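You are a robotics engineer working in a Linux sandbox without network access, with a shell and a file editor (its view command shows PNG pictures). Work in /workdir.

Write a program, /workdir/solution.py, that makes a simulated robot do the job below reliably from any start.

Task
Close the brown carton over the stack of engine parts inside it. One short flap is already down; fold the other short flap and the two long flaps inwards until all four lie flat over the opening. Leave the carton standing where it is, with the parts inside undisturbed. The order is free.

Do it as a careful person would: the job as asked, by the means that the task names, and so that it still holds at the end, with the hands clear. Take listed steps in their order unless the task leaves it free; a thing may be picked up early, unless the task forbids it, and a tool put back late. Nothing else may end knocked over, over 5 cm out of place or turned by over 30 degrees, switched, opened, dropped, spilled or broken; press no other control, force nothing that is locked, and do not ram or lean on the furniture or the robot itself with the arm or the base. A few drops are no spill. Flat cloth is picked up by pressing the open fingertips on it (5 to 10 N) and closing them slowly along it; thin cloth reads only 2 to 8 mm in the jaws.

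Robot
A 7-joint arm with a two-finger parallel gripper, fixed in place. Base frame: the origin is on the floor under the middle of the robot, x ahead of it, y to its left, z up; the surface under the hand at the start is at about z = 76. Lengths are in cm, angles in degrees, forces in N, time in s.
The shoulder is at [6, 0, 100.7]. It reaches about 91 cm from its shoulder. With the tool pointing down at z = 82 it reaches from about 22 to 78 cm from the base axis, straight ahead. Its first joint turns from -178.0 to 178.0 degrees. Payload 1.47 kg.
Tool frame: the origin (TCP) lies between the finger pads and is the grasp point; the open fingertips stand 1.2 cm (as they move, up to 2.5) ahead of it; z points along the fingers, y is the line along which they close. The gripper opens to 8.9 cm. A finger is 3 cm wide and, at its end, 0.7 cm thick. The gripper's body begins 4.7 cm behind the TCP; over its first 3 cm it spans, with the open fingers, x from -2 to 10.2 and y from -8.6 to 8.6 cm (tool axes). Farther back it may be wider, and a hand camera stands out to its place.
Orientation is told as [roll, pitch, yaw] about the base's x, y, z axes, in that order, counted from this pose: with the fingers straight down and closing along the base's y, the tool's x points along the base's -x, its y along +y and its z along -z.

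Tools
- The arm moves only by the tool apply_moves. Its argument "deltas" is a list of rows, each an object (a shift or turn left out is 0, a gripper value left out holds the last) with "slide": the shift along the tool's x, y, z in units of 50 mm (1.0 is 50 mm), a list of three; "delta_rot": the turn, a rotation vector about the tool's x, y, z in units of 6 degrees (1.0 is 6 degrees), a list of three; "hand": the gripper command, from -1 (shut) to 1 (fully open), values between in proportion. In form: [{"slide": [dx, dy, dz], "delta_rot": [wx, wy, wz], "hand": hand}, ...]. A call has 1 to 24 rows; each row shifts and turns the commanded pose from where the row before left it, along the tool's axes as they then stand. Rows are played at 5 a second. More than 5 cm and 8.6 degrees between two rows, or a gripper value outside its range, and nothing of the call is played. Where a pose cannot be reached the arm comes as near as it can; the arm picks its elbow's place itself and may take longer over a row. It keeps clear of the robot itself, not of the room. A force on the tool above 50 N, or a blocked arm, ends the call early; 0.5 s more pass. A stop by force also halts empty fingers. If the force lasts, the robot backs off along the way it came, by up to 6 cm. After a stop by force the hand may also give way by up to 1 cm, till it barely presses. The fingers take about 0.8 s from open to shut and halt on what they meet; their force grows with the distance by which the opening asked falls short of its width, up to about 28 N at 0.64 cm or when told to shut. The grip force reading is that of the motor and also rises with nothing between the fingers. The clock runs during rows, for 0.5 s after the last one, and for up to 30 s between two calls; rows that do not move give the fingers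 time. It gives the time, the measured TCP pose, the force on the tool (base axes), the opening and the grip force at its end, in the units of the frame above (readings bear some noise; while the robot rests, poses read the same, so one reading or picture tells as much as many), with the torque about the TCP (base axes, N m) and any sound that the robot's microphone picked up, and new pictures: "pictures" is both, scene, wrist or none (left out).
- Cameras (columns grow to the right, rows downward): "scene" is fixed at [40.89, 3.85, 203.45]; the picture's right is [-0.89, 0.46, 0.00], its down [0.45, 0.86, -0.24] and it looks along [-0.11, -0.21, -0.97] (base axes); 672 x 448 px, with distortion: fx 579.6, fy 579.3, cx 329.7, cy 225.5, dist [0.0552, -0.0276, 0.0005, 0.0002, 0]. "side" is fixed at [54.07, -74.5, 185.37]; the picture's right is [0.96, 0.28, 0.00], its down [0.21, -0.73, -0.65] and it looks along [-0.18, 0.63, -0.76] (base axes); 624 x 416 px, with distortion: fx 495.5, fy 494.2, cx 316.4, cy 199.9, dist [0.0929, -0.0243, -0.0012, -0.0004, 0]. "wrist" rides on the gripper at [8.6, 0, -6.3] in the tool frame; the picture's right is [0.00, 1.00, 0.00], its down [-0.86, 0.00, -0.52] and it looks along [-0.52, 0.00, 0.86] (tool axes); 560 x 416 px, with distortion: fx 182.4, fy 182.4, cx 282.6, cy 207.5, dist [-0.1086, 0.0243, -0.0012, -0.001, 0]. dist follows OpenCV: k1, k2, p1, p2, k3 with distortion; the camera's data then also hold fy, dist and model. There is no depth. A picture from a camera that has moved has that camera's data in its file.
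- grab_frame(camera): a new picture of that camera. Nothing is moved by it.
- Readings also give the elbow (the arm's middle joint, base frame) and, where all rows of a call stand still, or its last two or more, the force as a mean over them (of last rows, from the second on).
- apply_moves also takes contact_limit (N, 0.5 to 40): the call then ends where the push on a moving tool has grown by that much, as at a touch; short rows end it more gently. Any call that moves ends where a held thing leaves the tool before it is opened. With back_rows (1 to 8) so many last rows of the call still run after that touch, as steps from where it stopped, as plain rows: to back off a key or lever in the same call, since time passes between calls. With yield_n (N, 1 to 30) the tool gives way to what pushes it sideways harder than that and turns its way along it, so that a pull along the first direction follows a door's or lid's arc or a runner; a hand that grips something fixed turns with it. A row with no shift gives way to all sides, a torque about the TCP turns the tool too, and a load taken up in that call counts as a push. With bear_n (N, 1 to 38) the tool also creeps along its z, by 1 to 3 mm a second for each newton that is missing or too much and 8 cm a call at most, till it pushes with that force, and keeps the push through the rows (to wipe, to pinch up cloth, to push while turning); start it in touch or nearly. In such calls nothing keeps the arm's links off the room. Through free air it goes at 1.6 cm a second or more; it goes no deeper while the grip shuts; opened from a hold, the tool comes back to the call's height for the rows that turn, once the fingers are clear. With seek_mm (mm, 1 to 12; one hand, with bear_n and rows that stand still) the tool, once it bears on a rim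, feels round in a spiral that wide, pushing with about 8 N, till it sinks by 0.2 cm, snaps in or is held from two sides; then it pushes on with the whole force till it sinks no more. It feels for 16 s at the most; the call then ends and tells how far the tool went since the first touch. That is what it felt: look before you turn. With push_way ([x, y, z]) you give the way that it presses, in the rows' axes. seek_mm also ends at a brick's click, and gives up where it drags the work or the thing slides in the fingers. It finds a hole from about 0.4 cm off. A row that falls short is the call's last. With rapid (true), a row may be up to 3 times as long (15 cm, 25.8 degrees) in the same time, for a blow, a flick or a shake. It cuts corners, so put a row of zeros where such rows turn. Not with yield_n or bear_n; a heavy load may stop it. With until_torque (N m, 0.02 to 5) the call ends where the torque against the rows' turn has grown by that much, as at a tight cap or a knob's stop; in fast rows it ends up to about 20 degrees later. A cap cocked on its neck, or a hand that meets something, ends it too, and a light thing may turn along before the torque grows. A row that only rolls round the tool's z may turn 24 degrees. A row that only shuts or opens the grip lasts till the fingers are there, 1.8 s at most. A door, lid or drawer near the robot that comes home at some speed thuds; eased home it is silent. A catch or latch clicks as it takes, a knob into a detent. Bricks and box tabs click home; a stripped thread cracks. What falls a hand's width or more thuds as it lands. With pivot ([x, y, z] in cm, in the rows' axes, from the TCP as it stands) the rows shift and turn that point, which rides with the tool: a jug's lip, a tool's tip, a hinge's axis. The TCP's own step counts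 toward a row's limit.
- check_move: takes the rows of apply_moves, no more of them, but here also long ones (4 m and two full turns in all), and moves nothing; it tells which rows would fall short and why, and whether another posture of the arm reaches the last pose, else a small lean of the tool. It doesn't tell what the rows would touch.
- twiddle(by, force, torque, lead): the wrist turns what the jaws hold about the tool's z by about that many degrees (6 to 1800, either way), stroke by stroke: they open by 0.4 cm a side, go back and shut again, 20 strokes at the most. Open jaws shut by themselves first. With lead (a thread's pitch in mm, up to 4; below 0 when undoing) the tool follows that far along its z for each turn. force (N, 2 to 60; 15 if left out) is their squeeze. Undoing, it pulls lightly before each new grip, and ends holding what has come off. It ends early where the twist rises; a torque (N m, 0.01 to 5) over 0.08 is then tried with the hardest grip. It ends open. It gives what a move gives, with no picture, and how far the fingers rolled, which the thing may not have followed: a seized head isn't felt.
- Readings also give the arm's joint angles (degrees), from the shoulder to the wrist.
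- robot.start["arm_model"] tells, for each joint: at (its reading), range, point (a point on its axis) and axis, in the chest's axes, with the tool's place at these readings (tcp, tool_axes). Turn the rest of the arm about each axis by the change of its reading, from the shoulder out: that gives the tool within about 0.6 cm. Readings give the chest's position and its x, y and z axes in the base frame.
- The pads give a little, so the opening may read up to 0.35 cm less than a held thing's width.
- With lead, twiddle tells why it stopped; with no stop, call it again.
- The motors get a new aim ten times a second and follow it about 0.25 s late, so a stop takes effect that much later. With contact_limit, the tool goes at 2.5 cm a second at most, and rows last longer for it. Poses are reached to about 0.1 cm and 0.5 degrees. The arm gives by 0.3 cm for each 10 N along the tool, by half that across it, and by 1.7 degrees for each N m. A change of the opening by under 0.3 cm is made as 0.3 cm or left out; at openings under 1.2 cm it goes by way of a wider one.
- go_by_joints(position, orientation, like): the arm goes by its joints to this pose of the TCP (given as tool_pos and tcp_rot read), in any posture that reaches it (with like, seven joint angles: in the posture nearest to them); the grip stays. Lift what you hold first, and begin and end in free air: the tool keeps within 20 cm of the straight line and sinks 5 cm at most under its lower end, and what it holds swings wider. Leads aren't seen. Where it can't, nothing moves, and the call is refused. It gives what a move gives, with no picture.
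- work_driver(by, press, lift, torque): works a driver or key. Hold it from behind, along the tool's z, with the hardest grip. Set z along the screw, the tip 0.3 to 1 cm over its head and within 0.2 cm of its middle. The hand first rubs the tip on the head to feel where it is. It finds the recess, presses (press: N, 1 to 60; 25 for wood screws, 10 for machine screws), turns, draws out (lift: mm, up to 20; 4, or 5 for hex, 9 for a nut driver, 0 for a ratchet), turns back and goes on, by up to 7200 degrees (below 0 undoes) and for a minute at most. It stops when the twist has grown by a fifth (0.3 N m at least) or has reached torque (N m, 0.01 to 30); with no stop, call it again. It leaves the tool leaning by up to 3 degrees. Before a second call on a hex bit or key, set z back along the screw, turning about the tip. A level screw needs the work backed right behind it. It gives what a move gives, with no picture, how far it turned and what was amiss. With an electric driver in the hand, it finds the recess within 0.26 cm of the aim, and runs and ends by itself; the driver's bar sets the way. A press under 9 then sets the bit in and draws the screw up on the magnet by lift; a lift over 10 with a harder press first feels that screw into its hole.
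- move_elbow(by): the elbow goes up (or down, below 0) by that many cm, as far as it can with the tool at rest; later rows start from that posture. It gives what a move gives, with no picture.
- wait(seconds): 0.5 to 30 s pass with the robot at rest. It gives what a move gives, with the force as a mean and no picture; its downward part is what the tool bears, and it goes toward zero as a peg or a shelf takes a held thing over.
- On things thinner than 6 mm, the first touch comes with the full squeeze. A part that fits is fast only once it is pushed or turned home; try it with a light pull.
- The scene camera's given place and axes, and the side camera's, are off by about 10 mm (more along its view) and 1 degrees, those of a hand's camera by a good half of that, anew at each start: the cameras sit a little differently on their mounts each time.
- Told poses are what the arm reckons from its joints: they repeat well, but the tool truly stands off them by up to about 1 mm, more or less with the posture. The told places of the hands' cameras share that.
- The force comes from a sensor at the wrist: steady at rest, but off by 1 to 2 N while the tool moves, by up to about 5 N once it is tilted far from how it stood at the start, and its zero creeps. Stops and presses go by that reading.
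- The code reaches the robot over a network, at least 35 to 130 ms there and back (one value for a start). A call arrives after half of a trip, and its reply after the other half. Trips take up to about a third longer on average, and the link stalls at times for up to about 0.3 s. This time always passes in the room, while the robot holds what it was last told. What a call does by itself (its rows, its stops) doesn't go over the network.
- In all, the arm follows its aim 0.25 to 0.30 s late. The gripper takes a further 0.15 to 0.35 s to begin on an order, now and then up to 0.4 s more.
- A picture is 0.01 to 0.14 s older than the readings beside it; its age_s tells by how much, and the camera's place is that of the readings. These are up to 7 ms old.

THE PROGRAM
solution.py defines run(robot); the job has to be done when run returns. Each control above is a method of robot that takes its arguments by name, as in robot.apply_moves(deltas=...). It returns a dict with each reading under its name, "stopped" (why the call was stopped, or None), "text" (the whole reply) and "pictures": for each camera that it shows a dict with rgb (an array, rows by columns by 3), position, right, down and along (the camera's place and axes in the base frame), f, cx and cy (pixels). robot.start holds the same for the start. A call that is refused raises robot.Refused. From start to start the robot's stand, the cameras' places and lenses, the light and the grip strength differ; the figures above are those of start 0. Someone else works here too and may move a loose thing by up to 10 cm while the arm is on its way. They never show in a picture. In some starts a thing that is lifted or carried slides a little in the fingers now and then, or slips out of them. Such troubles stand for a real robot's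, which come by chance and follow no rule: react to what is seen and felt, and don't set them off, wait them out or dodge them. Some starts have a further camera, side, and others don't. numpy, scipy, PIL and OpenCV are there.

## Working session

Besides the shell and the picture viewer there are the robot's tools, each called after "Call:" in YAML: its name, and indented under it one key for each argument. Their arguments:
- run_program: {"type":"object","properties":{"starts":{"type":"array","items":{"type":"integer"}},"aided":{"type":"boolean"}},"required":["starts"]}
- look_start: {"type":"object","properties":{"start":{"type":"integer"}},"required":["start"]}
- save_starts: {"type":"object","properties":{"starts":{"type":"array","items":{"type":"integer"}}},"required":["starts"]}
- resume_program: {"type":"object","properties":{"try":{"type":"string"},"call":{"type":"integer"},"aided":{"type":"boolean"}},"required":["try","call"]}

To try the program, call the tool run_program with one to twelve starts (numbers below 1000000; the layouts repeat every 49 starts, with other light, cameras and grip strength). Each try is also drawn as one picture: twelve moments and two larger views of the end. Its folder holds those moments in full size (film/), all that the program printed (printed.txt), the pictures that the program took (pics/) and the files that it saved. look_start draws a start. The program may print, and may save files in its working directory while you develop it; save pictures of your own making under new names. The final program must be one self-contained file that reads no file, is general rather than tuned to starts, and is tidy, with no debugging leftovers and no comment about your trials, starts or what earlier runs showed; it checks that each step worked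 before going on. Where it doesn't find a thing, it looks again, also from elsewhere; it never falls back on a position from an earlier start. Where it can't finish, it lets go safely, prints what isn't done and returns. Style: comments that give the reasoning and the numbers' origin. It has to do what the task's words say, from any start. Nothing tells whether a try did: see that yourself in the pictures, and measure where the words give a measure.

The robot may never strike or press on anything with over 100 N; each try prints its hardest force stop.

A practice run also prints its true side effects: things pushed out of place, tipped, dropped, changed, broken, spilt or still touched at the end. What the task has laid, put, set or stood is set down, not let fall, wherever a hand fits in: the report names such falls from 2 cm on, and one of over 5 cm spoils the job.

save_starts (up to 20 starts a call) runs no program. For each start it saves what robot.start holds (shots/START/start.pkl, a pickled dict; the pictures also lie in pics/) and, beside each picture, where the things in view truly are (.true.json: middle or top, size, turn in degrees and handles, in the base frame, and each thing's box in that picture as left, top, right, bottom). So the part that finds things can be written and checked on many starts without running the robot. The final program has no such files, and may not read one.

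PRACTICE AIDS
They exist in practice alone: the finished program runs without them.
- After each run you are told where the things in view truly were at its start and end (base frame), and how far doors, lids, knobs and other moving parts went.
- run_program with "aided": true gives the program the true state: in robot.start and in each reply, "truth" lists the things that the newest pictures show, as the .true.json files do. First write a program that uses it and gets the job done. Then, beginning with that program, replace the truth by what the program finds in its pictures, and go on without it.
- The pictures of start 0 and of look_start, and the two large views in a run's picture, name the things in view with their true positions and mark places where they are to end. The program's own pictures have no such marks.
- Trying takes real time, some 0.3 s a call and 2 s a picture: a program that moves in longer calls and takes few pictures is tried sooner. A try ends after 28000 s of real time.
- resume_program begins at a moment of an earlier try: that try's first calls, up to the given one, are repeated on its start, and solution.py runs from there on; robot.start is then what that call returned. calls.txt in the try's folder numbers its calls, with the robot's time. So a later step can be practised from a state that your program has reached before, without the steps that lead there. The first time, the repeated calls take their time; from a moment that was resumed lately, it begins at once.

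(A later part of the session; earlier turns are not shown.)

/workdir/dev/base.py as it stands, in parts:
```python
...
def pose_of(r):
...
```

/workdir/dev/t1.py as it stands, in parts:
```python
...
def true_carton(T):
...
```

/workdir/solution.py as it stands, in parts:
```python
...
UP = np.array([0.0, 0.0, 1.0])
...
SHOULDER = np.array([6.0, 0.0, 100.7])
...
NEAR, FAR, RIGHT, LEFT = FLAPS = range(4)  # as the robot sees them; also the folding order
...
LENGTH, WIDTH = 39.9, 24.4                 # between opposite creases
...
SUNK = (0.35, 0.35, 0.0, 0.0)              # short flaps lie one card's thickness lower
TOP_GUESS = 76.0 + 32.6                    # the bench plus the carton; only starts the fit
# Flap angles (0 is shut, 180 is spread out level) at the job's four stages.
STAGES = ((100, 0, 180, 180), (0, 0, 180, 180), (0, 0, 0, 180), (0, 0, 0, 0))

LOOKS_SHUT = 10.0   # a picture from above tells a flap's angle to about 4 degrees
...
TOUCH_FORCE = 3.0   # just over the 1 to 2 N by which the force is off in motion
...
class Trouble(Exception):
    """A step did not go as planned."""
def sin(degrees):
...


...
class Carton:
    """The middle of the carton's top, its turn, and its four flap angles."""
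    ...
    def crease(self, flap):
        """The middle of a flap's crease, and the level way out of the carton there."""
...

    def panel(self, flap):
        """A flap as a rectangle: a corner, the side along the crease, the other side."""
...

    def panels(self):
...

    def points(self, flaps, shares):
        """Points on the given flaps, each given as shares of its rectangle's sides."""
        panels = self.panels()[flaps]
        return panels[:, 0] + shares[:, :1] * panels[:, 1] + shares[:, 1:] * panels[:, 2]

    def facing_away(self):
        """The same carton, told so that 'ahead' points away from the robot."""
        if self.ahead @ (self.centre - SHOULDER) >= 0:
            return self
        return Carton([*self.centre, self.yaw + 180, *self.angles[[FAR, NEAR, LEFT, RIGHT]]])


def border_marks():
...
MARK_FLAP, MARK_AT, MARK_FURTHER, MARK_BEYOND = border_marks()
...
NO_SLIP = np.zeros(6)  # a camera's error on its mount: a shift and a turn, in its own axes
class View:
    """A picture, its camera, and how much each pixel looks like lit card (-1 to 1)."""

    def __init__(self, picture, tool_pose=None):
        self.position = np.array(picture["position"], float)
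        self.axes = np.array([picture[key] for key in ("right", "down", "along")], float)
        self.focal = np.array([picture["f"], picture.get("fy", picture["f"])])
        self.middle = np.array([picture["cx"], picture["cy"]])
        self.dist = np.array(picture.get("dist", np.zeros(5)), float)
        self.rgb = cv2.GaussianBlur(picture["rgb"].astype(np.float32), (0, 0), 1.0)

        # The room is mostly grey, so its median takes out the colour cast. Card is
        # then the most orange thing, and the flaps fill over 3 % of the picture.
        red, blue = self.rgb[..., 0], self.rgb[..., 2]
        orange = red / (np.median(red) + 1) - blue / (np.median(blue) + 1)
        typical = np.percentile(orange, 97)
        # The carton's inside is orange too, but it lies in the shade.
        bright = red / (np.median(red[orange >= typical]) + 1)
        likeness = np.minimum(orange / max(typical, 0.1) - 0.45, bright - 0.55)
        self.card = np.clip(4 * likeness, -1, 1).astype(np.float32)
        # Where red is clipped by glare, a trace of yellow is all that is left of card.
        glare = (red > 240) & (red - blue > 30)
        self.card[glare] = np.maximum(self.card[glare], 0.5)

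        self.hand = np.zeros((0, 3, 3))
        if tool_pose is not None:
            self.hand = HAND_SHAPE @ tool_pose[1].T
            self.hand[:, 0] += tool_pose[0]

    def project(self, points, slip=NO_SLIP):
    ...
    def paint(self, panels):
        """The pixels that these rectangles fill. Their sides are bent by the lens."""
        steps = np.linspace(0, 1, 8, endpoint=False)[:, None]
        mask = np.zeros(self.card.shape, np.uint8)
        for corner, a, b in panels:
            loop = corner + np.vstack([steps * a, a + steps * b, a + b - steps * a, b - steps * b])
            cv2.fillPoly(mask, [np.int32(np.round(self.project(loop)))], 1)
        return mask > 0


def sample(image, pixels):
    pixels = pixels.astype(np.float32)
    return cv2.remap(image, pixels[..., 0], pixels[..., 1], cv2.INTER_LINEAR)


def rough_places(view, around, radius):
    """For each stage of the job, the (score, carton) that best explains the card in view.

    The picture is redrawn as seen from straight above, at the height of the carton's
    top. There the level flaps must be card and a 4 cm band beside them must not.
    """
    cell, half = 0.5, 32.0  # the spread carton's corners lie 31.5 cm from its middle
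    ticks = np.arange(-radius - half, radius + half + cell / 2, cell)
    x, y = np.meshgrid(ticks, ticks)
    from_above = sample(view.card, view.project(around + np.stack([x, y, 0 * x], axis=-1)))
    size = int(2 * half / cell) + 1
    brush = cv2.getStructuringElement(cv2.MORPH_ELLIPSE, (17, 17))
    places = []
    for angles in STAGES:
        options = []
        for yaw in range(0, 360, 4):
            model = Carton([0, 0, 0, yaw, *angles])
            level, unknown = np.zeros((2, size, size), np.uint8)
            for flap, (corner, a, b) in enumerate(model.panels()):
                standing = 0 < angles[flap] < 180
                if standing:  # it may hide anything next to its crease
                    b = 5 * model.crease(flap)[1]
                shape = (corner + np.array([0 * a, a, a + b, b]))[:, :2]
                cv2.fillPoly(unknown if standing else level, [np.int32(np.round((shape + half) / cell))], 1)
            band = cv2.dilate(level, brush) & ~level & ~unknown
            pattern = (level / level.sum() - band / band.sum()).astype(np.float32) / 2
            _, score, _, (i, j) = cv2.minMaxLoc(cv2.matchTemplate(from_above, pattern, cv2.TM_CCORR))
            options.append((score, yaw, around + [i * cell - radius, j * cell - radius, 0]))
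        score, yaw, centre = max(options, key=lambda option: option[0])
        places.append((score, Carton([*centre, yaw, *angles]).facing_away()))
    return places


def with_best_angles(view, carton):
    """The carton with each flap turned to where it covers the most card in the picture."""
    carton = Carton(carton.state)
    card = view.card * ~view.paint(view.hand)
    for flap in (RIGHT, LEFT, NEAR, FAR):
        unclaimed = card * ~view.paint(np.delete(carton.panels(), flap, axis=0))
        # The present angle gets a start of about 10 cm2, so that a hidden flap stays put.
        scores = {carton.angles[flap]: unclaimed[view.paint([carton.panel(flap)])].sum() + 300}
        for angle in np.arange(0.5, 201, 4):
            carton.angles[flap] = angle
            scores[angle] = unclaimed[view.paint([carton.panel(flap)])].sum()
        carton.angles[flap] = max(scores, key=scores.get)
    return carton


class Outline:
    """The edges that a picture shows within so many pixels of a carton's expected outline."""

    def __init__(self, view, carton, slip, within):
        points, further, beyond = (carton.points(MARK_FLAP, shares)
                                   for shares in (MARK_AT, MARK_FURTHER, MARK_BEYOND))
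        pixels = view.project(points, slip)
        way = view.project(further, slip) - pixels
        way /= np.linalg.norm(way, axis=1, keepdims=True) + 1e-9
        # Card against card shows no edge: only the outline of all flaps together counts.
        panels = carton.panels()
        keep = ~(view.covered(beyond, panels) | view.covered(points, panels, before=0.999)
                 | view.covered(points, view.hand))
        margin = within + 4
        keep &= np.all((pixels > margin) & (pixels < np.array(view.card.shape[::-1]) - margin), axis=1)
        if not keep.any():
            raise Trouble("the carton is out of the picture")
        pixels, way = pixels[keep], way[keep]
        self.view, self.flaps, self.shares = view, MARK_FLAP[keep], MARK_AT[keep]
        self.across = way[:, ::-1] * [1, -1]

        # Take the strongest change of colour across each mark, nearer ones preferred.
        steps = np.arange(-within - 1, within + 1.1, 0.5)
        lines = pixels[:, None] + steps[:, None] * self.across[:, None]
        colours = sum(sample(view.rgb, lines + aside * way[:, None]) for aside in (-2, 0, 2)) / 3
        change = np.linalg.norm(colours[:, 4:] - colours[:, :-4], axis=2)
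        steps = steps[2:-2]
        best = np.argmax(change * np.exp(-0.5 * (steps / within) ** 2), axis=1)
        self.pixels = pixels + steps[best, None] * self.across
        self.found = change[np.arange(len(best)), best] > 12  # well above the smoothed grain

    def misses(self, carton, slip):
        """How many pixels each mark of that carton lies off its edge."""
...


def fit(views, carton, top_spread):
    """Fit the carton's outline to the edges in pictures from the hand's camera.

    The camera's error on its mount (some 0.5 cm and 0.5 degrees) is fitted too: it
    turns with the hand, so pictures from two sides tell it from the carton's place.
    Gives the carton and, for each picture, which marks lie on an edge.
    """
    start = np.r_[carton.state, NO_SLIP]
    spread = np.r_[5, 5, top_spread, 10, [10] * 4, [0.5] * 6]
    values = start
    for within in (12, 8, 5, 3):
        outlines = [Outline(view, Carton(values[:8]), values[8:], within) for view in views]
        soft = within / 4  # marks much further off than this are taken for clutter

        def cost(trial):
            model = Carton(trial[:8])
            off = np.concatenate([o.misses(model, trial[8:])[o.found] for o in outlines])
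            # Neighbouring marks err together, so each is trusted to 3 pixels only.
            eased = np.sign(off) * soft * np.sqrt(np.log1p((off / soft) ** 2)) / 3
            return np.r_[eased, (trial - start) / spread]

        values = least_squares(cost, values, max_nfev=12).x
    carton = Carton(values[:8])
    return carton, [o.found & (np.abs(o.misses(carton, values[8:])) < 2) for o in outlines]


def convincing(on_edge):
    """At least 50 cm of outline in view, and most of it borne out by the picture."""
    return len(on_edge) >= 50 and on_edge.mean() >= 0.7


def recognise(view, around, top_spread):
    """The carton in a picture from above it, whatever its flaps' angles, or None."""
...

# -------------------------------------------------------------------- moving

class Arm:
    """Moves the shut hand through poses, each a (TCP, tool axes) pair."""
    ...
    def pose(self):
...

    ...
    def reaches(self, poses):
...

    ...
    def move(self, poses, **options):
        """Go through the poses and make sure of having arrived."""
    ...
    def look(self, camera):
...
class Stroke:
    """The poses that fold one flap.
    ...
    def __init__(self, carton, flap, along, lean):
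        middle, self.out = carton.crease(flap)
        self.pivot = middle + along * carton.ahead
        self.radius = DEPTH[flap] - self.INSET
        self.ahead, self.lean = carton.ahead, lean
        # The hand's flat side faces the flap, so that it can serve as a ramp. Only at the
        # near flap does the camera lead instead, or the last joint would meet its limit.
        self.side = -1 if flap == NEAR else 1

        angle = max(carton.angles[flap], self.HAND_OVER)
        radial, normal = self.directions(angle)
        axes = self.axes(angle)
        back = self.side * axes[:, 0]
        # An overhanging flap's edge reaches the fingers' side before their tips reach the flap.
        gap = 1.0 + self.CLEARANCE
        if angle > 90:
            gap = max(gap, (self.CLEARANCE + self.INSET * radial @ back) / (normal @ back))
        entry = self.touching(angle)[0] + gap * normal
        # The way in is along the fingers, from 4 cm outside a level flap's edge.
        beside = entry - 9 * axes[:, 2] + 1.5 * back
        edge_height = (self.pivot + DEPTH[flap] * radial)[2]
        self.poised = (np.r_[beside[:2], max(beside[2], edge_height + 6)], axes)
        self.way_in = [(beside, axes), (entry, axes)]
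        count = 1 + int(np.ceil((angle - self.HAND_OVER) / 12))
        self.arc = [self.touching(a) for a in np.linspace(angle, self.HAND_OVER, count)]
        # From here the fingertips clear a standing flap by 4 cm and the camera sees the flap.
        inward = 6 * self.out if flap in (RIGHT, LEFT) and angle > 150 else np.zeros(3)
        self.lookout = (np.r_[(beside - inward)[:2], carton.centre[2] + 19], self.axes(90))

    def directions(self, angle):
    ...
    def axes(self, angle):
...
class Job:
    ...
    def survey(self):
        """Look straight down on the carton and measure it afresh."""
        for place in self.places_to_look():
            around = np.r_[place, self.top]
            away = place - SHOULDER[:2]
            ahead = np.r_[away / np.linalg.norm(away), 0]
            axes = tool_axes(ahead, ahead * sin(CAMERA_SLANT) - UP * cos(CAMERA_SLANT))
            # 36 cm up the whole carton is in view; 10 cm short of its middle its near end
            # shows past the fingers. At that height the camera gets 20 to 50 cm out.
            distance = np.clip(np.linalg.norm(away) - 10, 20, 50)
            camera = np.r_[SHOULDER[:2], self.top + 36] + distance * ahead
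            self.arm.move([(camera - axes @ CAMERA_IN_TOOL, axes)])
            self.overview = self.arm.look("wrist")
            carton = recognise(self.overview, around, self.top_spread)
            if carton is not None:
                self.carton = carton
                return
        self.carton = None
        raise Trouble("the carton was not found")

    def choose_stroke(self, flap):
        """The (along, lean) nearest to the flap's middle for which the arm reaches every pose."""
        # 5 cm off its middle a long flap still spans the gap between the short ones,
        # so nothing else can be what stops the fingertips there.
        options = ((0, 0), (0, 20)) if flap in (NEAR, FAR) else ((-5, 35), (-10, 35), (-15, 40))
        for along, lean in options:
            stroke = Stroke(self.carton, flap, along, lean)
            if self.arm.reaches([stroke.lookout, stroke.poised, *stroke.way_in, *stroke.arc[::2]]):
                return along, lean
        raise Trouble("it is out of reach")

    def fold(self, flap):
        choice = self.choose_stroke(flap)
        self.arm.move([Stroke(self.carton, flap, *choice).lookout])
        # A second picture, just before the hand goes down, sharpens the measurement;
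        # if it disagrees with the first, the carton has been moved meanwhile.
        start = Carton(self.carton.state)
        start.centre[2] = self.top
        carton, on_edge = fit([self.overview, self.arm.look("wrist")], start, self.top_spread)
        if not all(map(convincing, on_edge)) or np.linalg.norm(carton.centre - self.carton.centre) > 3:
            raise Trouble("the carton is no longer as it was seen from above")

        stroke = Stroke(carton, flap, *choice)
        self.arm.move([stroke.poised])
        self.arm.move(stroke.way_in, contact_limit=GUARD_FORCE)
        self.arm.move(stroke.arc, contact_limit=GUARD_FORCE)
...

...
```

View /workdir/m.png

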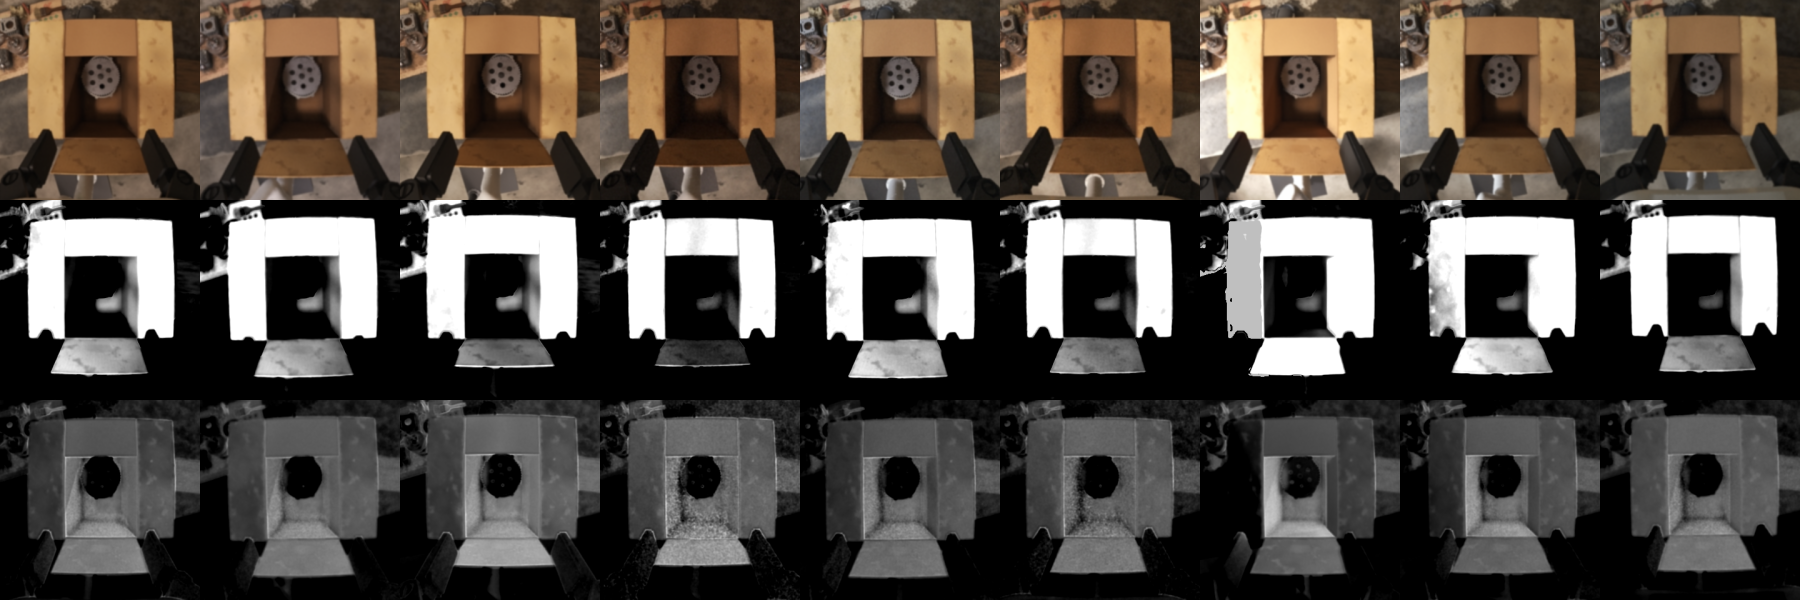

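```bash
cd /workdir && cat > dev/v7.py <<'EOF'
import sys,pickle,glob; sys.path.insert(0,'dev'); sys.path.insert(0,'.')
from solution import *
from base import pose_of
from t1 import true_carton
def draw(v,c,col=(0,255,0),slip=NO_SLIP,im=None,S=2):
    if im is None: im=cv2.resize(np.uint8(v.rgb[...,::-1]),None,fx=S,fy=S)
    for p in v.project(c.points(MARK_FLAP,MARK_AT),slip):
        cv2.circle(im,tuple(np.int32(np.round((p+0.5)*S-0.5))),1,col,-1)
    return im
if __name__=='__main__':
  ims=[]
  for run in ['runs/008_start4','runs/008_start0','runs/008_start37']:
    d=pickle.load(open(run+'/log.pkl','rb')); L={l['tag']:l for l in d['log']}
    r=[]
    for t in ('survey','near_high'):
        v=View(L[t]['pictures']['wrist'],pose_of(L[t]['reading']))
        c=true_carton(L[t]['truth']); print(c.state)
        r.append(draw(v,c)[(200 if t=='survey' else 0):(700 if t=='survey' else 500),160:960])
    ims.append(np.hstack(r))
  cv2.imwrite('m.png',np.vstack(ims))
EOF
python3 dev/v7.py
```

```text
[ 59.  -12.  108.6 -13.  110.    0.  180.3 180.3]
[ 59.  -12.  108.6 -13.  110.    0.  180.3 180.3]
[ 54.  -22.  108.6 -13.  110.    0.  180.3 180.3]
[ 54.  -22.  108.6 -13.  110.    0.  180.3 180.3]
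[ 59.  -12.  108.6 -13.  110.    0.  180.3 180.3]
[ 59.  -12.  108.6 -13.  110.    0.  180.3 180.3]
```

View /workdir/m.png

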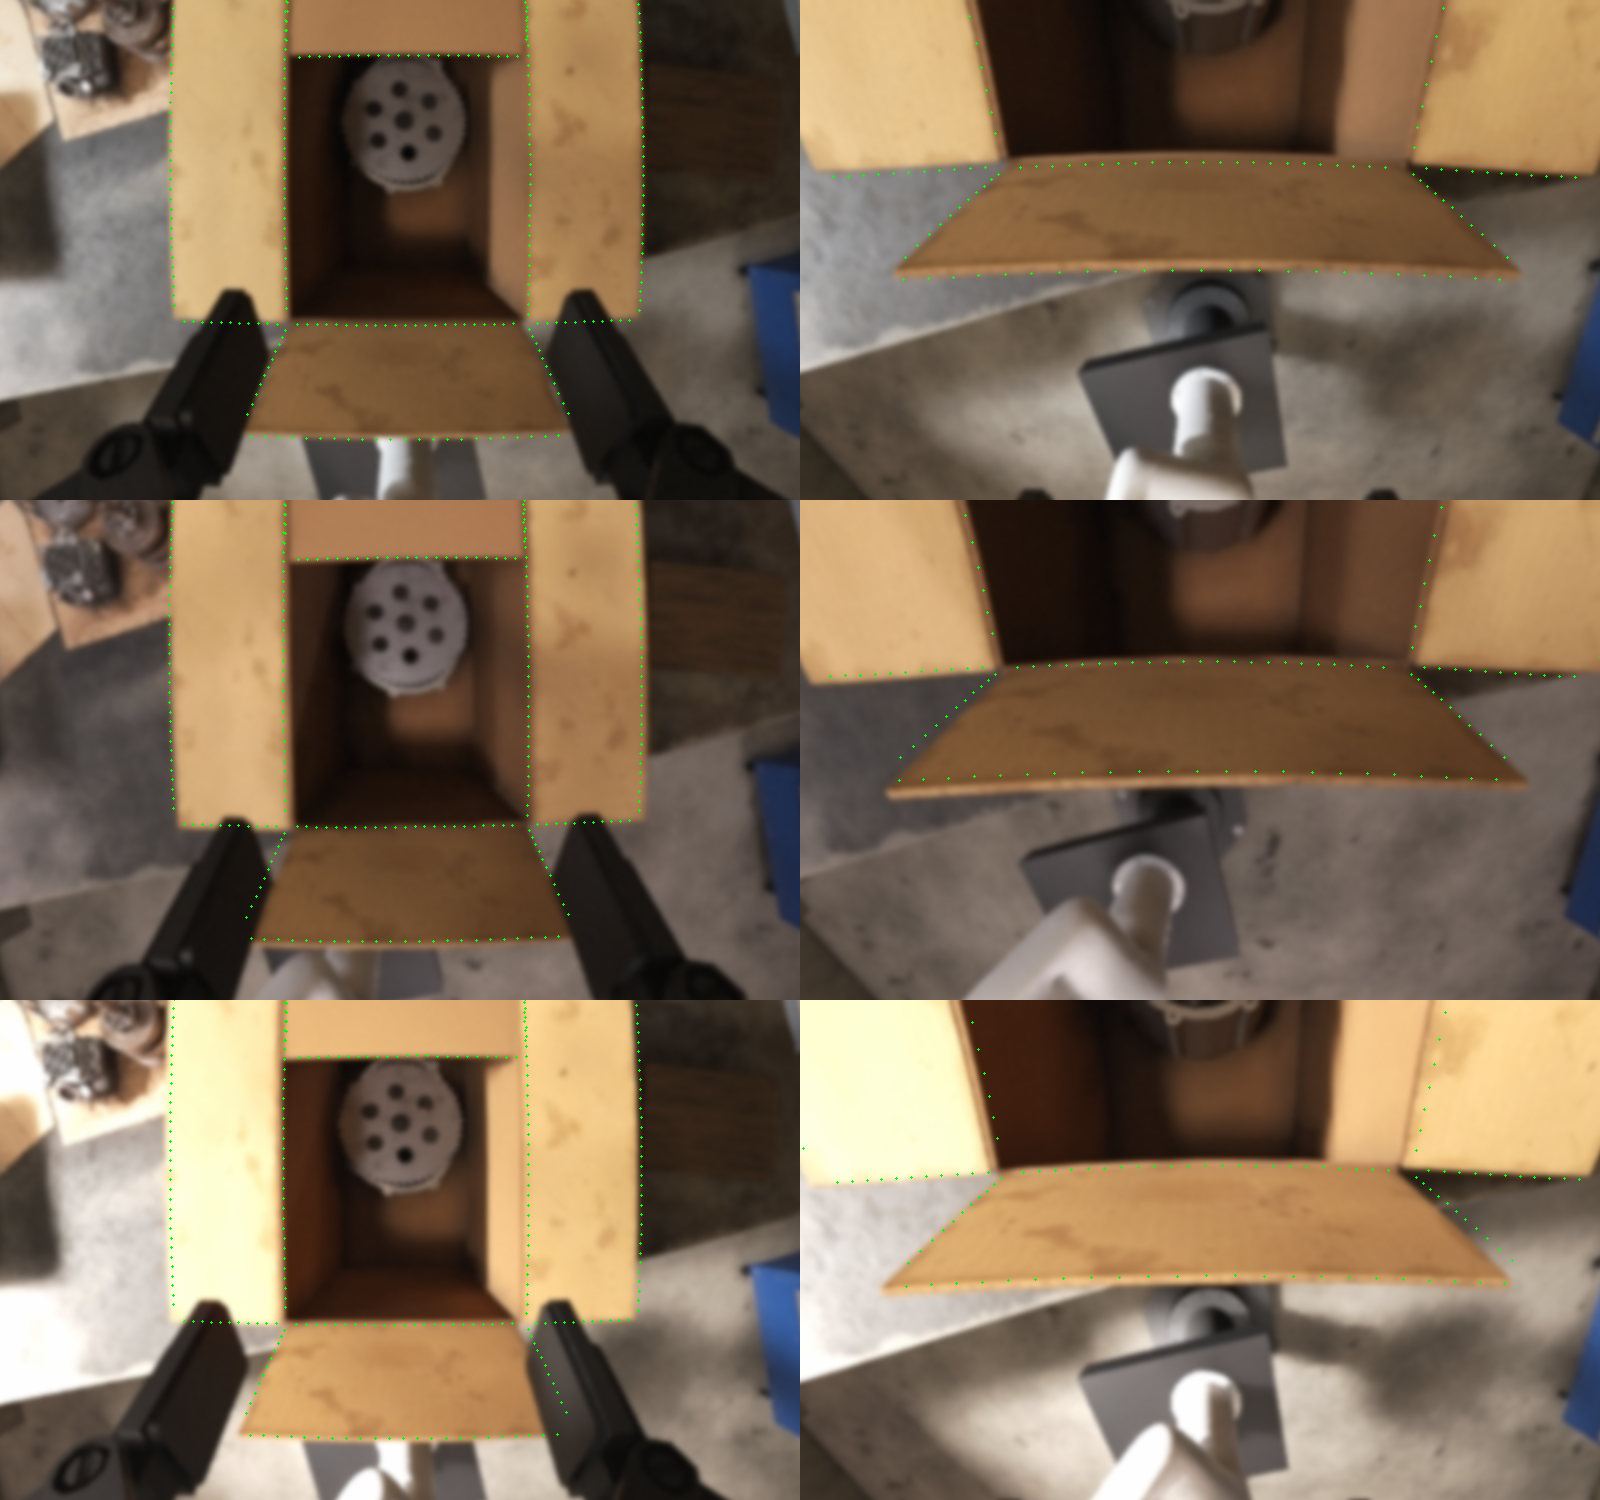

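```bash
cd /workdir && cp solution.py dev/sol_v0.py && python3 - <<'EOF'
s=open('solution.py').read()
def rep(a,b):
    global s
    assert s.count(a)==1,(s.count(a),a)
    s=s.replace(a,b)
rep('''TOP_GUESS = 76.0 + 32.6                    # the bench plus the carton; only starts the fit
# Flap angles (0 is shut, 180 is spread out level) at the job's four stages.
STAGES = ((100, 0, 180, 180), (0, 0, 180, 180), (0, 0, 0, 180), (0, 0, 0, 0))
''','''HEIGHT = 32.6
TOP_GUESS = 76.0 + HEIGHT                  # on the bench; this only starts the fit
# Flap angles (0 is shut, 180 is spread out level) to try first: either short flap
# standing, then the job's later stages.
STAGES = ((100, 0, 180, 180), (0, 100, 180, 180), (0, 0, 180, 180), (0, 0, 0, 180), (0, 0, 0, 0))
''')
rep('''    def points(self, flaps, shares):''','''    def body(self):
        """The opening and the four walls, as rectangles."""
        walls = self.panels()
        opening = [walls[NEAR, 0], walls[NEAR, 1], LENGTH * self.ahead]
        walls[:, 2] = -HEIGHT * UP
        return [opening, *walls]

    def points(self, flaps, shares):''')
rep('''
    def facing_away(self):
        """The same carton, told so that 'ahead' points away from the robot."""
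        if self.ahead @ (self.centre - SHOULDER) >= 0:
            return self
        return Carton([*self.centre, self.yaw + 180, *self.angles[[FAR, NEAR, LEFT, RIGHT]]])
''','')
rep('''    """A picture, its camera, and how much each pixel looks like lit card (-1 to 1)."""''',
    '''    """A picture, its camera, and how much each pixel looks like card (-1 to 1)."""''')
a=s.index("        # The room is mostly grey, so"); b=s.index("        self.hand = np.zeros((0, 3, 3))")
s=s[:a]+'''        # The room is mostly grey, so its median takes out the colour cast. Lit card is
        # then the most orange thing, and the flaps fill over 3 % of the picture.
        red, blue = (self.rgb[..., k] / (np.median(self.rgb[..., k]) + 1) for k in (0, 2))
        typical = max(np.percentile(red - blue, 97), 0.1)
        bright = red / np.percentile(red[red - blue >= np.percentile(red - blue, 97)], 50)
        self.lit = np.clip(4 * np.minimum((red - blue) / typical - 0.45, bright - 0.55), -1, 1)
        # Where red is clipped by glare, a trace of yellow is all that is left of card.
        glare = (self.rgb[..., 0] > 240) & (self.rgb[..., 0] - self.rgb[..., 2] > 30)
        self.lit = np.maximum(self.lit, np.where(glare, 0.5, -1)).astype(np.float32)
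        # Card in the shade, such as a standing flap, keeps only its hue.
        hue = (red - blue) / (red + blue + 0.1)
        self.shaded = np.clip(4 * (hue / max(np.percentile(hue, 97), 0.05) - 0.6), -1, 1)

'''+s[b:]
rep('''        mask = np.zeros(self.card.shape, np.uint8)''','''        mask = np.zeros(self.lit.shape, np.uint8)''')
rep('''        return mask > 0

''','''        return mask > 0

    def evidence(self, carton):
        """How much each pixel speaks for a flap there.

        The carton's walls are card in the shade too, so before them only lit card counts.
        """
        card = np.where(self.paint(carton.body()), self.lit, np.maximum(self.lit, self.shaded))
        return card * ~self.paint(self.hand)

''')
rep("sample(view.card, view.project","sample(view.lit, view.project")
rep('''    places = []
    for angles in STAGES:
        options = []
        for yaw in range(0, 360, 4):''','''    # Half a turn covers all cases, and keeps the carton's 'ahead' pointing away from the robot.
    bearing = np.degrees(np.arctan2(around[1] - SHOULDER[1], around[0] - SHOULDER[0]))
    places = []
    for angles in STAGES:
        options = []
        for yaw in bearing + np.arange(-88, 89, 4):''')
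rep("Carton([*centre, yaw, *angles]).facing_away()))","Carton([*centre, yaw, *angles])))")
a=s.index("def with_best_angles"); b=s.index("class Outline")
s=s[:a]+'''def with_best_angles(views, carton):
    """The carton with each flap turned to where it covers the most card in the pictures."""
    carton = Carton(carton.state)
    cards = [view.evidence(carton) for view in views]
    for flap in (RIGHT, LEFT, NEAR, FAR):
        others = np.delete(carton.panels(), flap, axis=0)
        unclaimed = [card * ~view.paint(others) for view, card in zip(views, cards)]
        # The present angle gets a start of some 10 cm2, so that a hidden flap stays put.
        angles = np.r_[carton.angles[flap], np.arange(0, 201, 4)]
        scores = np.r_[300.0, np.zeros(len(angles) - 1)]
        for k, angle in enumerate(angles):
            carton.angles[flap] = angle
            scores[k] += sum(card[view.paint([carton.panel(flap)])].sum() for view, card in zip(views, unclaimed))
        carton.angles[flap] = angles[np.argmax(scores)]
    return carton


'''+s[b:]
rep("np.array(view.card.shape[::-1])","np.array(view.lit.shape[::-1])")
rep('''        self.across = way[:, ::-1] * [1, -1]
''','''        self.across = way[:, ::-1] * [1, -1]
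        # The card is 0.4 cm thick, and either of its faces may give the stronger edge.
        self.tolerance = np.maximum(2, 0.4 * view.focal[0] / np.linalg.norm(points[keep] - view.position, axis=1))
''')
rep("(np.abs(o.misses(carton, values[8:])) < 2)","(np.abs(o.misses(carton, values[8:])) < o.tolerance)")
a=s.index("def convincing"); b=s.index("# -------------------------------------------------------------------- moving")
s=s[:a]+'''def measure(views, guesses, top_spread, shut):
    """The carton that explains the pictures best, fitted from these guesses, or None.

    `shut` are the flaps that have been felt lying shut.
    """
    fits = []
    for guess in guesses:
        try:
            fits.append(fit(views, guess, top_spread))
            # Edges are only found close to the guess, and a flap may stand at any angle.
            turned = with_best_angles(views, fits[-1][0])
            if np.abs(turned.angles - fits[-1][0].angles).max() > 2:
                turned.centre[2] = guess.centre[2]
                fits.append(fit(views, turned, top_spread))
        except Trouble:
            continue

    def rating(carton, on_edge):
        # With 100 pixels of card worth one mark, a flap's face and its edges weigh alike.
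        faces = sum(view.evidence(carton)[view.paint(carton.panels())].sum() for view in views) / 100
        edges = sum(2 * marks.sum() - len(marks) for marks in on_edge)
        # With one long flap shut, the outline is the same as that of a carton 12 cm aside
        # with the other one shut. What was felt decides, with the weight of a flap's edges.
        return faces + edges - 60 * sum(carton.angles[flap] > 90 for flap in shut)

    # Each picture has to show 50 cm of outline and bear out most of it.
    fits = [f for f in fits if all(len(marks) >= 50 and marks.mean() >= 0.7 for marks in f[1])]
    return max(fits, key=lambda f: rating(*f))[0] if fits else None


'''+s[b:]
rep('''            carton = recognise(self.overview, around, self.top_spread)
            if carton is not None:
                self.carton = carton
                return
        self.carton = None
        raise''','''            guesses = [carton for _, carton in rough_places(self.overview, around, radius=20)]
            self.carton = measure([self.overview], guesses, self.top_spread, self.felt)
            if self.carton is not None:
                return
        raise''')
rep('''        start = Carton(self.carton.state)
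        start.centre[2] = self.top
        carton, on_edge = fit([self.overview, self.arm.look("wrist")], start, self.top_spread)
        if not all(map(convincing, on_edge)) or np.linalg.norm(carton.centre - self.carton.centre) > 3:''','''        guess = Carton(self.carton.state)
        guess.centre[2] = self.top
        carton = measure([self.overview, self.arm.look("wrist")], [guess], self.top_spread, self.felt)
        if carton is None or np.linalg.norm(carton.centre - self.carton.centre) > 3:''')
open('solution.py','w').write(s)
EOF
cat > dev/t1.py <<'EOF'
import sys,pickle,json,time,glob; sys.path.insert(0,'dev'); sys.path.insert(0,'.')
from solution import *
from base import pose_of
np.set_printoptions(precision=1,suppress=True,linewidth=200)
def true_carton(T):
    c=(np.array(T['back']['pivot'])+T['front']['pivot'])/2
    return Carton([c[0],c[1],108.6,-13,T['left']['now'],0,T['front']['now'],T['back']['now']])
def err(c,t):
    e=c.state-t.state; e[3]=(e[3]+180)%360-180; return e
if __name__=='__main__':
  rng=np.random.default_rng(0)
  for run in sorted(glob.glob('runs/00[78]_*')):
    d=pickle.load(open(run+'/log.pkl','rb')); print(run); L={l['tag']:l for l in d['log']}
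    V=lambda t:View(L[t]['pictures']['wrist'],pose_of(L[t]['reading']))
    for a,b,sp,shut in (('survey','near_high',2,[]),('survey2','left_high',.2,[0,2]),('survey3',None,.2,[0,2,3])):
        tc=true_carton(L[a]['truth']); v=V(a); t=time.time()
        c=measure([v],[c for _,c in rough_places(v,tc.centre+np.r_[rng.uniform(-10,10,2),0],20)],sp,shut)
        if c is None: print(a,'NONE'); continue
        s='  %-8s %s %.1fs'%(a,err(c,tc),time.time()-t)
        if b:
            c.centre[2]=108.6
            c2=measure([v,V(b)],[c],sp,shut)
            if c2 is None: s+=' NONE'
            else:
                g=fit([v,V(b)],c2,sp)[1]; s+=' -> %s %s'%(err(c2,tc),['%d %.2f'%(len(k),k.mean()) for k in g])
        print(s)
EOF
python3 dev/t1.py
```

```text
runs/007_start2
  survey   [ 0.1  0.2 -0.6 -0.  25.7 -1.   0.3 -2.9] 1.8s -> [ 0.   0.1 -0.7  0.2  2.5 -1.   0.3 -2.8] ['232 0.94', '111 0.93']
  survey2  [ 0.   0.3 -0.   0.   0.3 -0.9 -0.7 -0.7] 2.0s -> [-0.1 -0.1 -0.  -0.   0.5 -0.9 -0.1 -0.1] ['177 0.98', '91 0.99']
  survey3  [-0.1  0.4 -0.  -0.1 -0.   0.  -0.7 -0.4] 2.0s
runs/008_start0
  survey   [-0.1 -0.4 -0.1  0.7 37.5 -2.8 -1.4 -2.2] 2.0s -> [ 0.3 -0.5 -0.1  0.2  1.7 -3.4 -0.7 -3.1] ['234 0.95', '109 0.84']
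  survey2  [-0.3 -0.3  0.   0.7 -0.5 -1.8  1.  -0.8] 2.0s -> [ 0.  -0.1  0.1  0.6 -1.7 -2.2  1.  -0.4] ['176 0.99', '91 1.00']
  survey3  [-0.3 -0.2  0.1  0.6 -0.1  0.  -0.1 -0. ] 2.1s
runs/008_start1
  survey   [ 0.1 -0.5  0.6 -0.   7.7 -0.7 -0.  -1.4] 1.6s -> [ 0.2 -0.6  0.3  0.1  0.2 -1.8 -0.3 -2.4] ['238 0.94', '118 0.99']
  survey2  [ 0.1 -0.5  0.1  0.  -1.4 -0.2  1.5 -1.7] 1.6s -> [-0.   0.   0.1 -0.  -2.1 -0.7  0.7 -0.6] ['177 0.99', '93 1.00']
  survey3  [ 0.1 -0.4  0.1 -0.1 -0.1 -0.   0.5  0.6] 2.2s
runs/008_start13
  survey   [ 0.2  0.1 -0.6  0.2  7.9 -0.4 -2.  -2.6] 2.2s -> [-0.  -0.1 -0.3  0.3 -0.4 -0.5  0.3 -2.7] ['237 0.91', '122 1.00']
  survey2  [ 0.  -0.1 -0.   0.3  0.2  0.  -0.1 -1.2] 2.0s -> [-0.   0.  -0.   0.1  0.4 -0.1  0.  -0.3] ['178 0.99', '92 1.00']
  survey3  [-0.1  0.1  0.   0.3  0.1  0.  -0.9 -0.8] 1.8s
runs/008_start21
  survey   [-0.1  0.4  0.2  0.3 25.3 -0.   0.5 -2.4] 1.7s -> [-0.1  0.4 -0.2  0.1 -0.4 -0.7  0.3 -2.9] ['234 0.93', '111 0.97']
  survey2  [-0.2  0.4  0.   0.2  0.   0.5  0.5 -2.1] 2.1s -> [-0.1  0.1  0.   0.2  0.1  0.3  0.5 -0.8] ['177 0.98', '93 1.00']
  survey3  [-0.4  0.6  0.1  0.2 -0.  -0.  -0.4 -0.2] 2.2s
runs/008_start3
  survey   [ 0.6  0.5 -0.6 -0.2 25.3 -2.1 -0.1 -2.9] 2.1s -> [ 0.3  0.5 -0.5  0.3  0.8 -1.4  0.1 -2.8] ['234 0.94', '110 0.94']
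  survey2  [ 0.5  0.6 -0.   0.1 -0.2 -1.1 -0.1 -0.7] 2.1s -> [ 0.   0.1 -0.   0.1  0.  -0.9 -0.   0.2] ['177 0.99', '93 0.99']
  survey3  [ 0.5  0.7  0.  -0.1  0.  -0.  -1.  -1. ] 2.2s
runs/008_start37
  survey   [ 0.1  0.3 -0.1  0.3 33.9 -2.3  0.5 -2.6] 2.0s -> [ 0.2  0.4 -0.2 -0.   1.8 -2.2 -0.1 -2.7] ['234 0.92', '111 0.98']
  survey2  [ 0.1  0.5  0.   0.3  0.  -1.6  0.5 -0.8] 2.1s -> [ 0.   0.1  0.   0.3  0.2 -1.3  0.7  0.2] ['177 0.98', '91 0.98']
  survey3  [ 0.   0.6  0.   0.2 -0.  -0.   0.3  0.1] 2.2s
runs/008_start4
  survey   [ 0.3 -0.2 -0.2 -0.1 21.4 -1.6  1.  -2.9] 2.3s -> [-0.  -0.3 -0.3  0.2  0.  -1.6  0.1 -2.7] ['234 0.93', '110 0.95']
  survey2  [ 0.2 -0.1  0.  -0.1  0.1 -1.1  0.1 -1. ] 2.4s -> [-0.1  0.  -0.  -0.2  0.3 -0.9 -0.  -0.1] ['177 0.98', '92 1.00']
  survey3  [ 0.2  0.   0.  -0.1  0.  -0.   0.3  0.1] 2.2s
runs/008_start5
  survey   [ 0.7 -1.1 -0.4  0.6 28.3 -2.9 -0.6 -2.2] 2.2s -> [ 0.2 -0.9 -0.4  0.1  2.9 -1.9 -0.1 -2.5] ['235 0.92', '109 0.86']
  survey2  [ 0.6 -0.9 -0.   0.5 -0.4 -1.7 -0.2  0.4] 2.2s -> [ 0.2 -0.1 -0.   0.3 -1.2 -1.7 -0.5  0.8] ['176 0.97', '93 1.00']
  survey3  [ 0.6 -0.9  0.   0.4 -0.  -0.  -0.7 -0.4] 2.3s
```

```bash
cd /workdir && python3 - <<'EOF'
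s=open('solution.py').read()
def rep(a,b):
    global s
    assert s.count(a)==1,(s.count(a),a)
    s=s.replace(a,b)
rep('''        # From here the fingertips clear a standing flap by 4 cm and the camera sees the flap.
        inward = 6 * self.out if flap in (RIGHT, LEFT) and angle > 150 else np.zeros(3)
        self.lookout = (np.r_[(beside - inward)[:2], carton.centre[2] + 19], self.axes(90))
''','''        # From here the camera sees the flap, and the fingertips clear it by 4 cm at any angle.
        self.lookout = (self.pivot + 8 * self.out + 19.5 * UP - 8 * sin(lean) * self.ahead, self.axes(90))
''')
a=s.index("    def choose_stroke"); b=s.index("        self.arm.move([stroke.poised])")
s=s[:a]+'''    def choose_stroke(self, carton, flap, poses_of):
        """The stroke nearest to the flap's middle for which the arm reaches these of its poses."""
        # 5 cm off its middle a long flap still spans the gap between the short ones,
        # so nothing else can be what stops the fingertips there.
        options = ((0, 0), (0, 20)) if flap in (NEAR, FAR) else ((-5, 35), (-10, 35), (-15, 40))
        for along, lean in options:
            stroke = Stroke(carton, flap, along, lean)
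            if self.arm.reaches(poses_of(stroke)):
                return stroke
        raise Trouble("it is out of reach")

    def fold(self, flap):
        self.arm.move([self.choose_stroke(self.carton, flap, lambda s: [s.lookout]).lookout])
        # A second picture, just before the hand goes down, sharpens the measurement;
        # if it disagrees with the first, the carton has been moved meanwhile.
        guess = Carton(self.carton.state)
        guess.centre[2] = self.top
        carton = measure([self.overview, self.arm.look("wrist")], [guess], self.top_spread, self.felt)
        if carton is None or np.linalg.norm(carton.centre - self.carton.centre) > 3:
            raise Trouble("the carton is no longer as it was seen from above")

        stroke = self.choose_stroke(carton, flap, lambda s: [s.poised, *s.way_in, *s.arc[::2]])
'''+s[b:]
open('solution.py','w').write(s)
EOF
cp solution.py main.py
cat > dev/hook.py <<'EOF'

# ---- dev hook
import pickle as _pk
np.set_printoptions(precision=1,suppress=True,linewidth=200)
_LOG=[]
_measure=measure
def measure(views,guesses,ts,shut):
    c=_measure(views,guesses,ts,shut)
    print('M%d'%len(views), None if c is None else c.state)
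    _LOG.append(dict(kind='measure',n=len(views),state=None if c is None else c.state.copy(),shut=set(shut),ts=ts,guesses=[g.state.copy() for g in guesses]))
    return c
_look=Arm.look
def _look2(self,camera):
    r=self.robot.grab_frame(camera=camera); p=r['pictures'][camera]
    _LOG.append(dict(kind='look',camera=camera,picture=p,pose=self.pose(),truth=r.get('truth'),joints=self.reading['joint angles']))
    return View(p,self.pose() if camera=='wrist' else None)
Arm.look=_look2
_play=Arm.play
def _play2(self,poses,step=4.0,**o):
    s=_play(self,poses,step,**o); r=self.reading
    _LOG.append(dict(kind='play',opt=o,reading={k:v for k,v in r.items() if k!='pictures'}))
    if (s and o.get('contact_limit')!=TOUCH_FORCE) or 'sound' in r['text'].lower(): print('  play',o,s,[l for l in r['text'].split('\n') if 'sound' in l.lower()])
    return s
Arm.play=_play2
_ph=Job.press_home
def _ph2(self,flap,top):
    _ph(self,flap,top); print('  felt',flap,round(self.top,2),'t',self.arm.reading['t'])
Job.press_home=_ph2
_cs=Job.choose_stroke
def _cs2(self,c,f,p):
    s=_cs(self,c,f,p); a=(s.pivot-c.crease(f)[0])@c.ahead
    if (round(a),s.lean) not in ((0,0),(-5,35)): print('  stroke',f,round(a),s.lean)
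    return s
Job.choose_stroke=_cs2
_run=run
def run(robot):
    try: _run(robot)
    finally: _pk.dump(_LOG,open('log2.pkl','wb'))
EOF
cat main.py dev/hook.py > solution.py
```

```text
(no output)
```

Call:
run_program:
  starts: [0]

```text
start 0: the program ran to its end; ended at 128 s after 49 calls; force stops 0; side effects: none; picture: runs/009_start0/film.png
truly, at the start (base frame, cm): left carton flap middle [32.4, -17.0, 114.1], turned to 110.0 degrees (shut 0.0, open 200.0); back carton flap middle [58.1, -4.2, 108.4], turned to 180.3 degrees (shut 0.0, open 200.0); front carton flap middle [49.9, -39.8, 108.4], turned to 180.3 degrees (shut 0.0, open 200.0)
truly, at the end (base frame, cm): left carton flap middle [40.7, -19.0, 108.1], turned to -0.0 degrees (shut 0.0, open 200.0); back carton flap middle [55.4, -15.9, 108.5], turned to -0.0 degrees (shut 0.0, open 200.0); front carton flap middle [52.6, -28.1, 108.5], turned to -0.0 degrees (shut 0.0, open 200.0); right carton flap middle [67.2, -25.1, 108.1], turned to -0.0 degrees (shut 0.0, open 200.0)
truly, parts that move: left carton flap turns from 0 (shut) to 200 (open) degrees: 110 at the start, -0 to 110 on the way, -0 at the end; back carton flap turns from 0 (shut) to 200 (open) degrees: 180.3 at the start, -0 to 181.1 on the way, -0 at the end; front carton flap turns from 0 (shut) to 200 (open) degrees: 180.3 at the start, -0 to 180.6 on the way, -0 at the end; right carton flap turns from 0 (shut) to 200 (open) degrees: -0 at the start, -0 to -0 on the way, -0 at the end; main bearing ring turns from 0 (shut) to 360 (open) degrees: 0 at the start, 0 to 0 on the way, 0 at the end; connecting rod turns from 0 (shut) to 360 (open) degrees: 0 at the start, 0 to 0 on the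 way, 0 at the end
M1 [ 53.7 -22.2 108.8 -12.3 121.5  -1.4 179.5 180.3]
M2 [ 53.8 -22.1 108.6 -12.8 112.2  -1.7 179.8 177.9]
  felt 0 108.59 t 34.1
M1 [ 53.7 -22.2 108.6 -12.3  -1.7  -1.4 179.9 180.9]
M2 [ 54.  -21.8 108.7 -12.5  -0.1  -1.4 180.3 182.1]
  felt 2 108.52 t 77.2
M1 [ 53.7 -22.1 108.6 -12.3  -0.1  -0.9   1.3 180.7]
M2 [ 54.1 -22.1 108.6 -12.4  -0.8  -1.4   0.9 181.2]
  felt 3 108.52 t 121.4
M1 [ 53.7 -22.1 108.6 -12.4  -0.    0.    0.5  -0.2]
All four flaps lie flat and the hand is clear.
```

View /workdir/runs/009_start0/film.png

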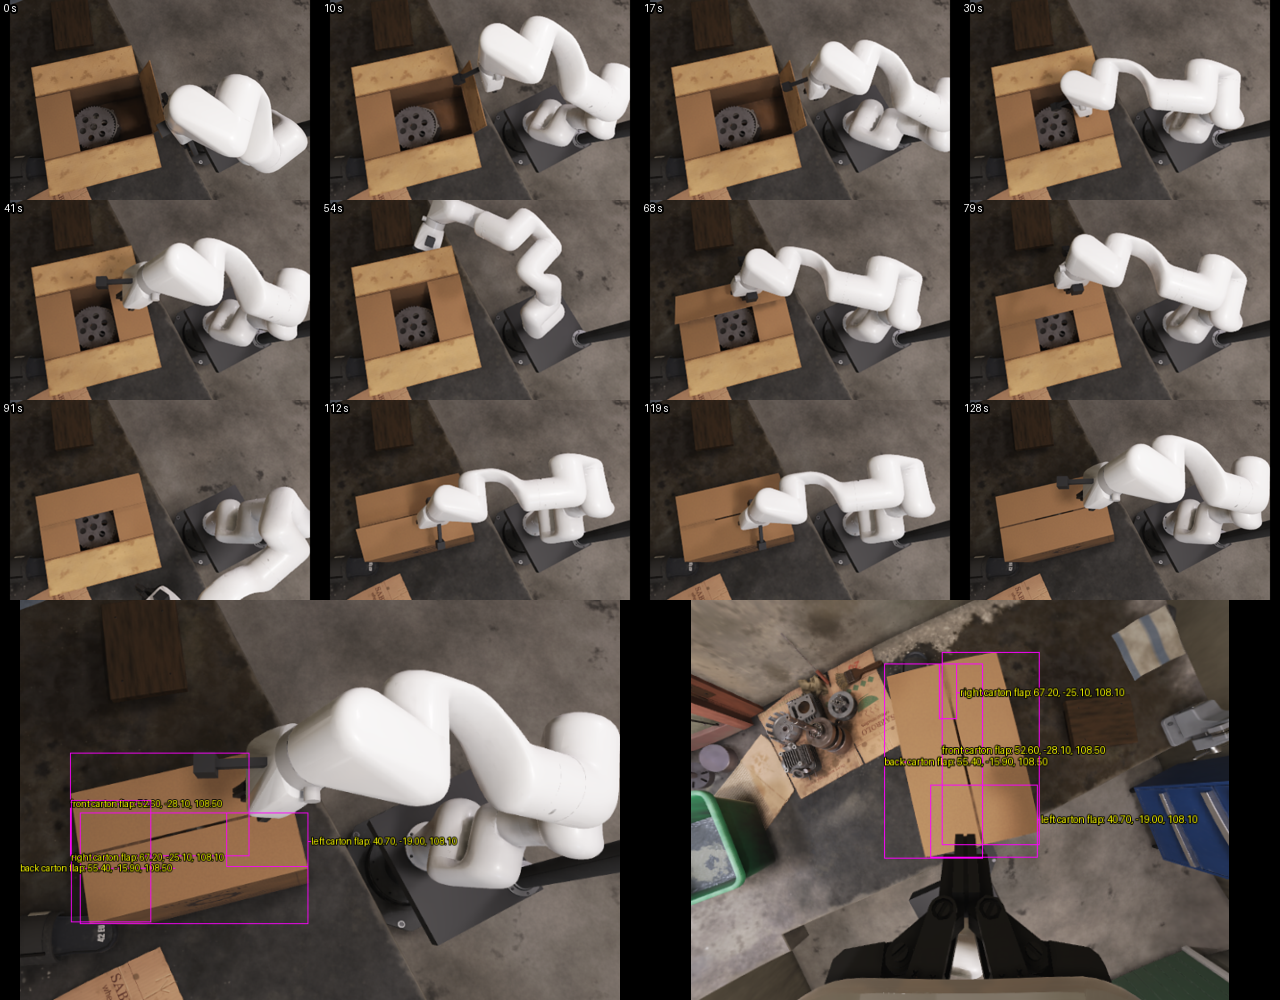

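```bash
cd /workdir && ls runs/009_start0 runs/009_start0/pics runs/009_start0/film; cut -c1-260 runs/009_start0/calls.txt
```

```text
runs/009_start0:
calls.txt
film
film.png
log2.pkl
pics
printed.txt
solution.py

runs/009_start0/film:
00_0s.png
01_10s.png
02_17s.png
03_30s.png
04_41s.png
05_54s.png
06_68s.png
07_79s.png
08_91s.png
09_112s.png
10_119s.png
11_128s.png

runs/009_start0/pics:
000_scene.json
000_scene.png
000_side.json
000_side.png
000_wrist.json
000_wrist.png
002_scene.json
002_scene.png
004_wrist.json
004_wrist.png
008_wrist.json
008_wrist.png
024_wrist.json
024_wrist.png
028_wrist.json
028_wrist.png
045_wrist.json
045_wrist.png
049_wrist.json
049_wrist.png
066_wrist.json
066_wrist.png
1 4.4 s apply_moves
2 4.5 s grab_frame
3 6.6 s apply_moves
4 6.7 s grab_frame
5 8.9 s check_move
6 10.5 s apply_moves
7 10.6 s grab_frame
8 11.1 s check_move
9 12.1 s apply_moves
10 16.5 s apply_moves
11 24.9 s apply_moves
12 30.4 s apply_moves
13 31.8 s apply_moves
14 33.1 s apply_moves
15 34.1 s apply_moves
16 35.9 s apply_moves
17 37.3 s apply_moves
18 39.1 s apply_moves
19 39.1 s grab_frame
20 41.1 s check_move
21 43.9 s apply_moves
22 43.9 s grab_frame
23 44.3 s check_move
24 46.1 s apply_moves
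25 53.6 s apply_moves
26 67.6 s apply_moves
27 73.0 s apply_moves
28 74.8 s apply_moves
29 76.2 s apply_moves
30 77.2 s apply_moves
31 79.0 s apply_moves
32 80.4 s apply_moves
33 83.0 s apply_moves
34 83.1 s grab_frame
35 85.1 s check_move
36 88.3 s apply_moves
37 88.3 s grab_frame
38 88.7 s check_move
39 90.5 s apply_moves
40 97.9 s apply_moves
41 111.9 s apply_moves
42 117.4 s apply_moves
43 119.0 s apply_moves
44 120.4 s apply_moves
45 121.4 s apply_moves
46 123.2 s apply_moves
47 124.6 s apply_moves
48 127.8 s apply_moves
49 127.9 s grab_frame
```

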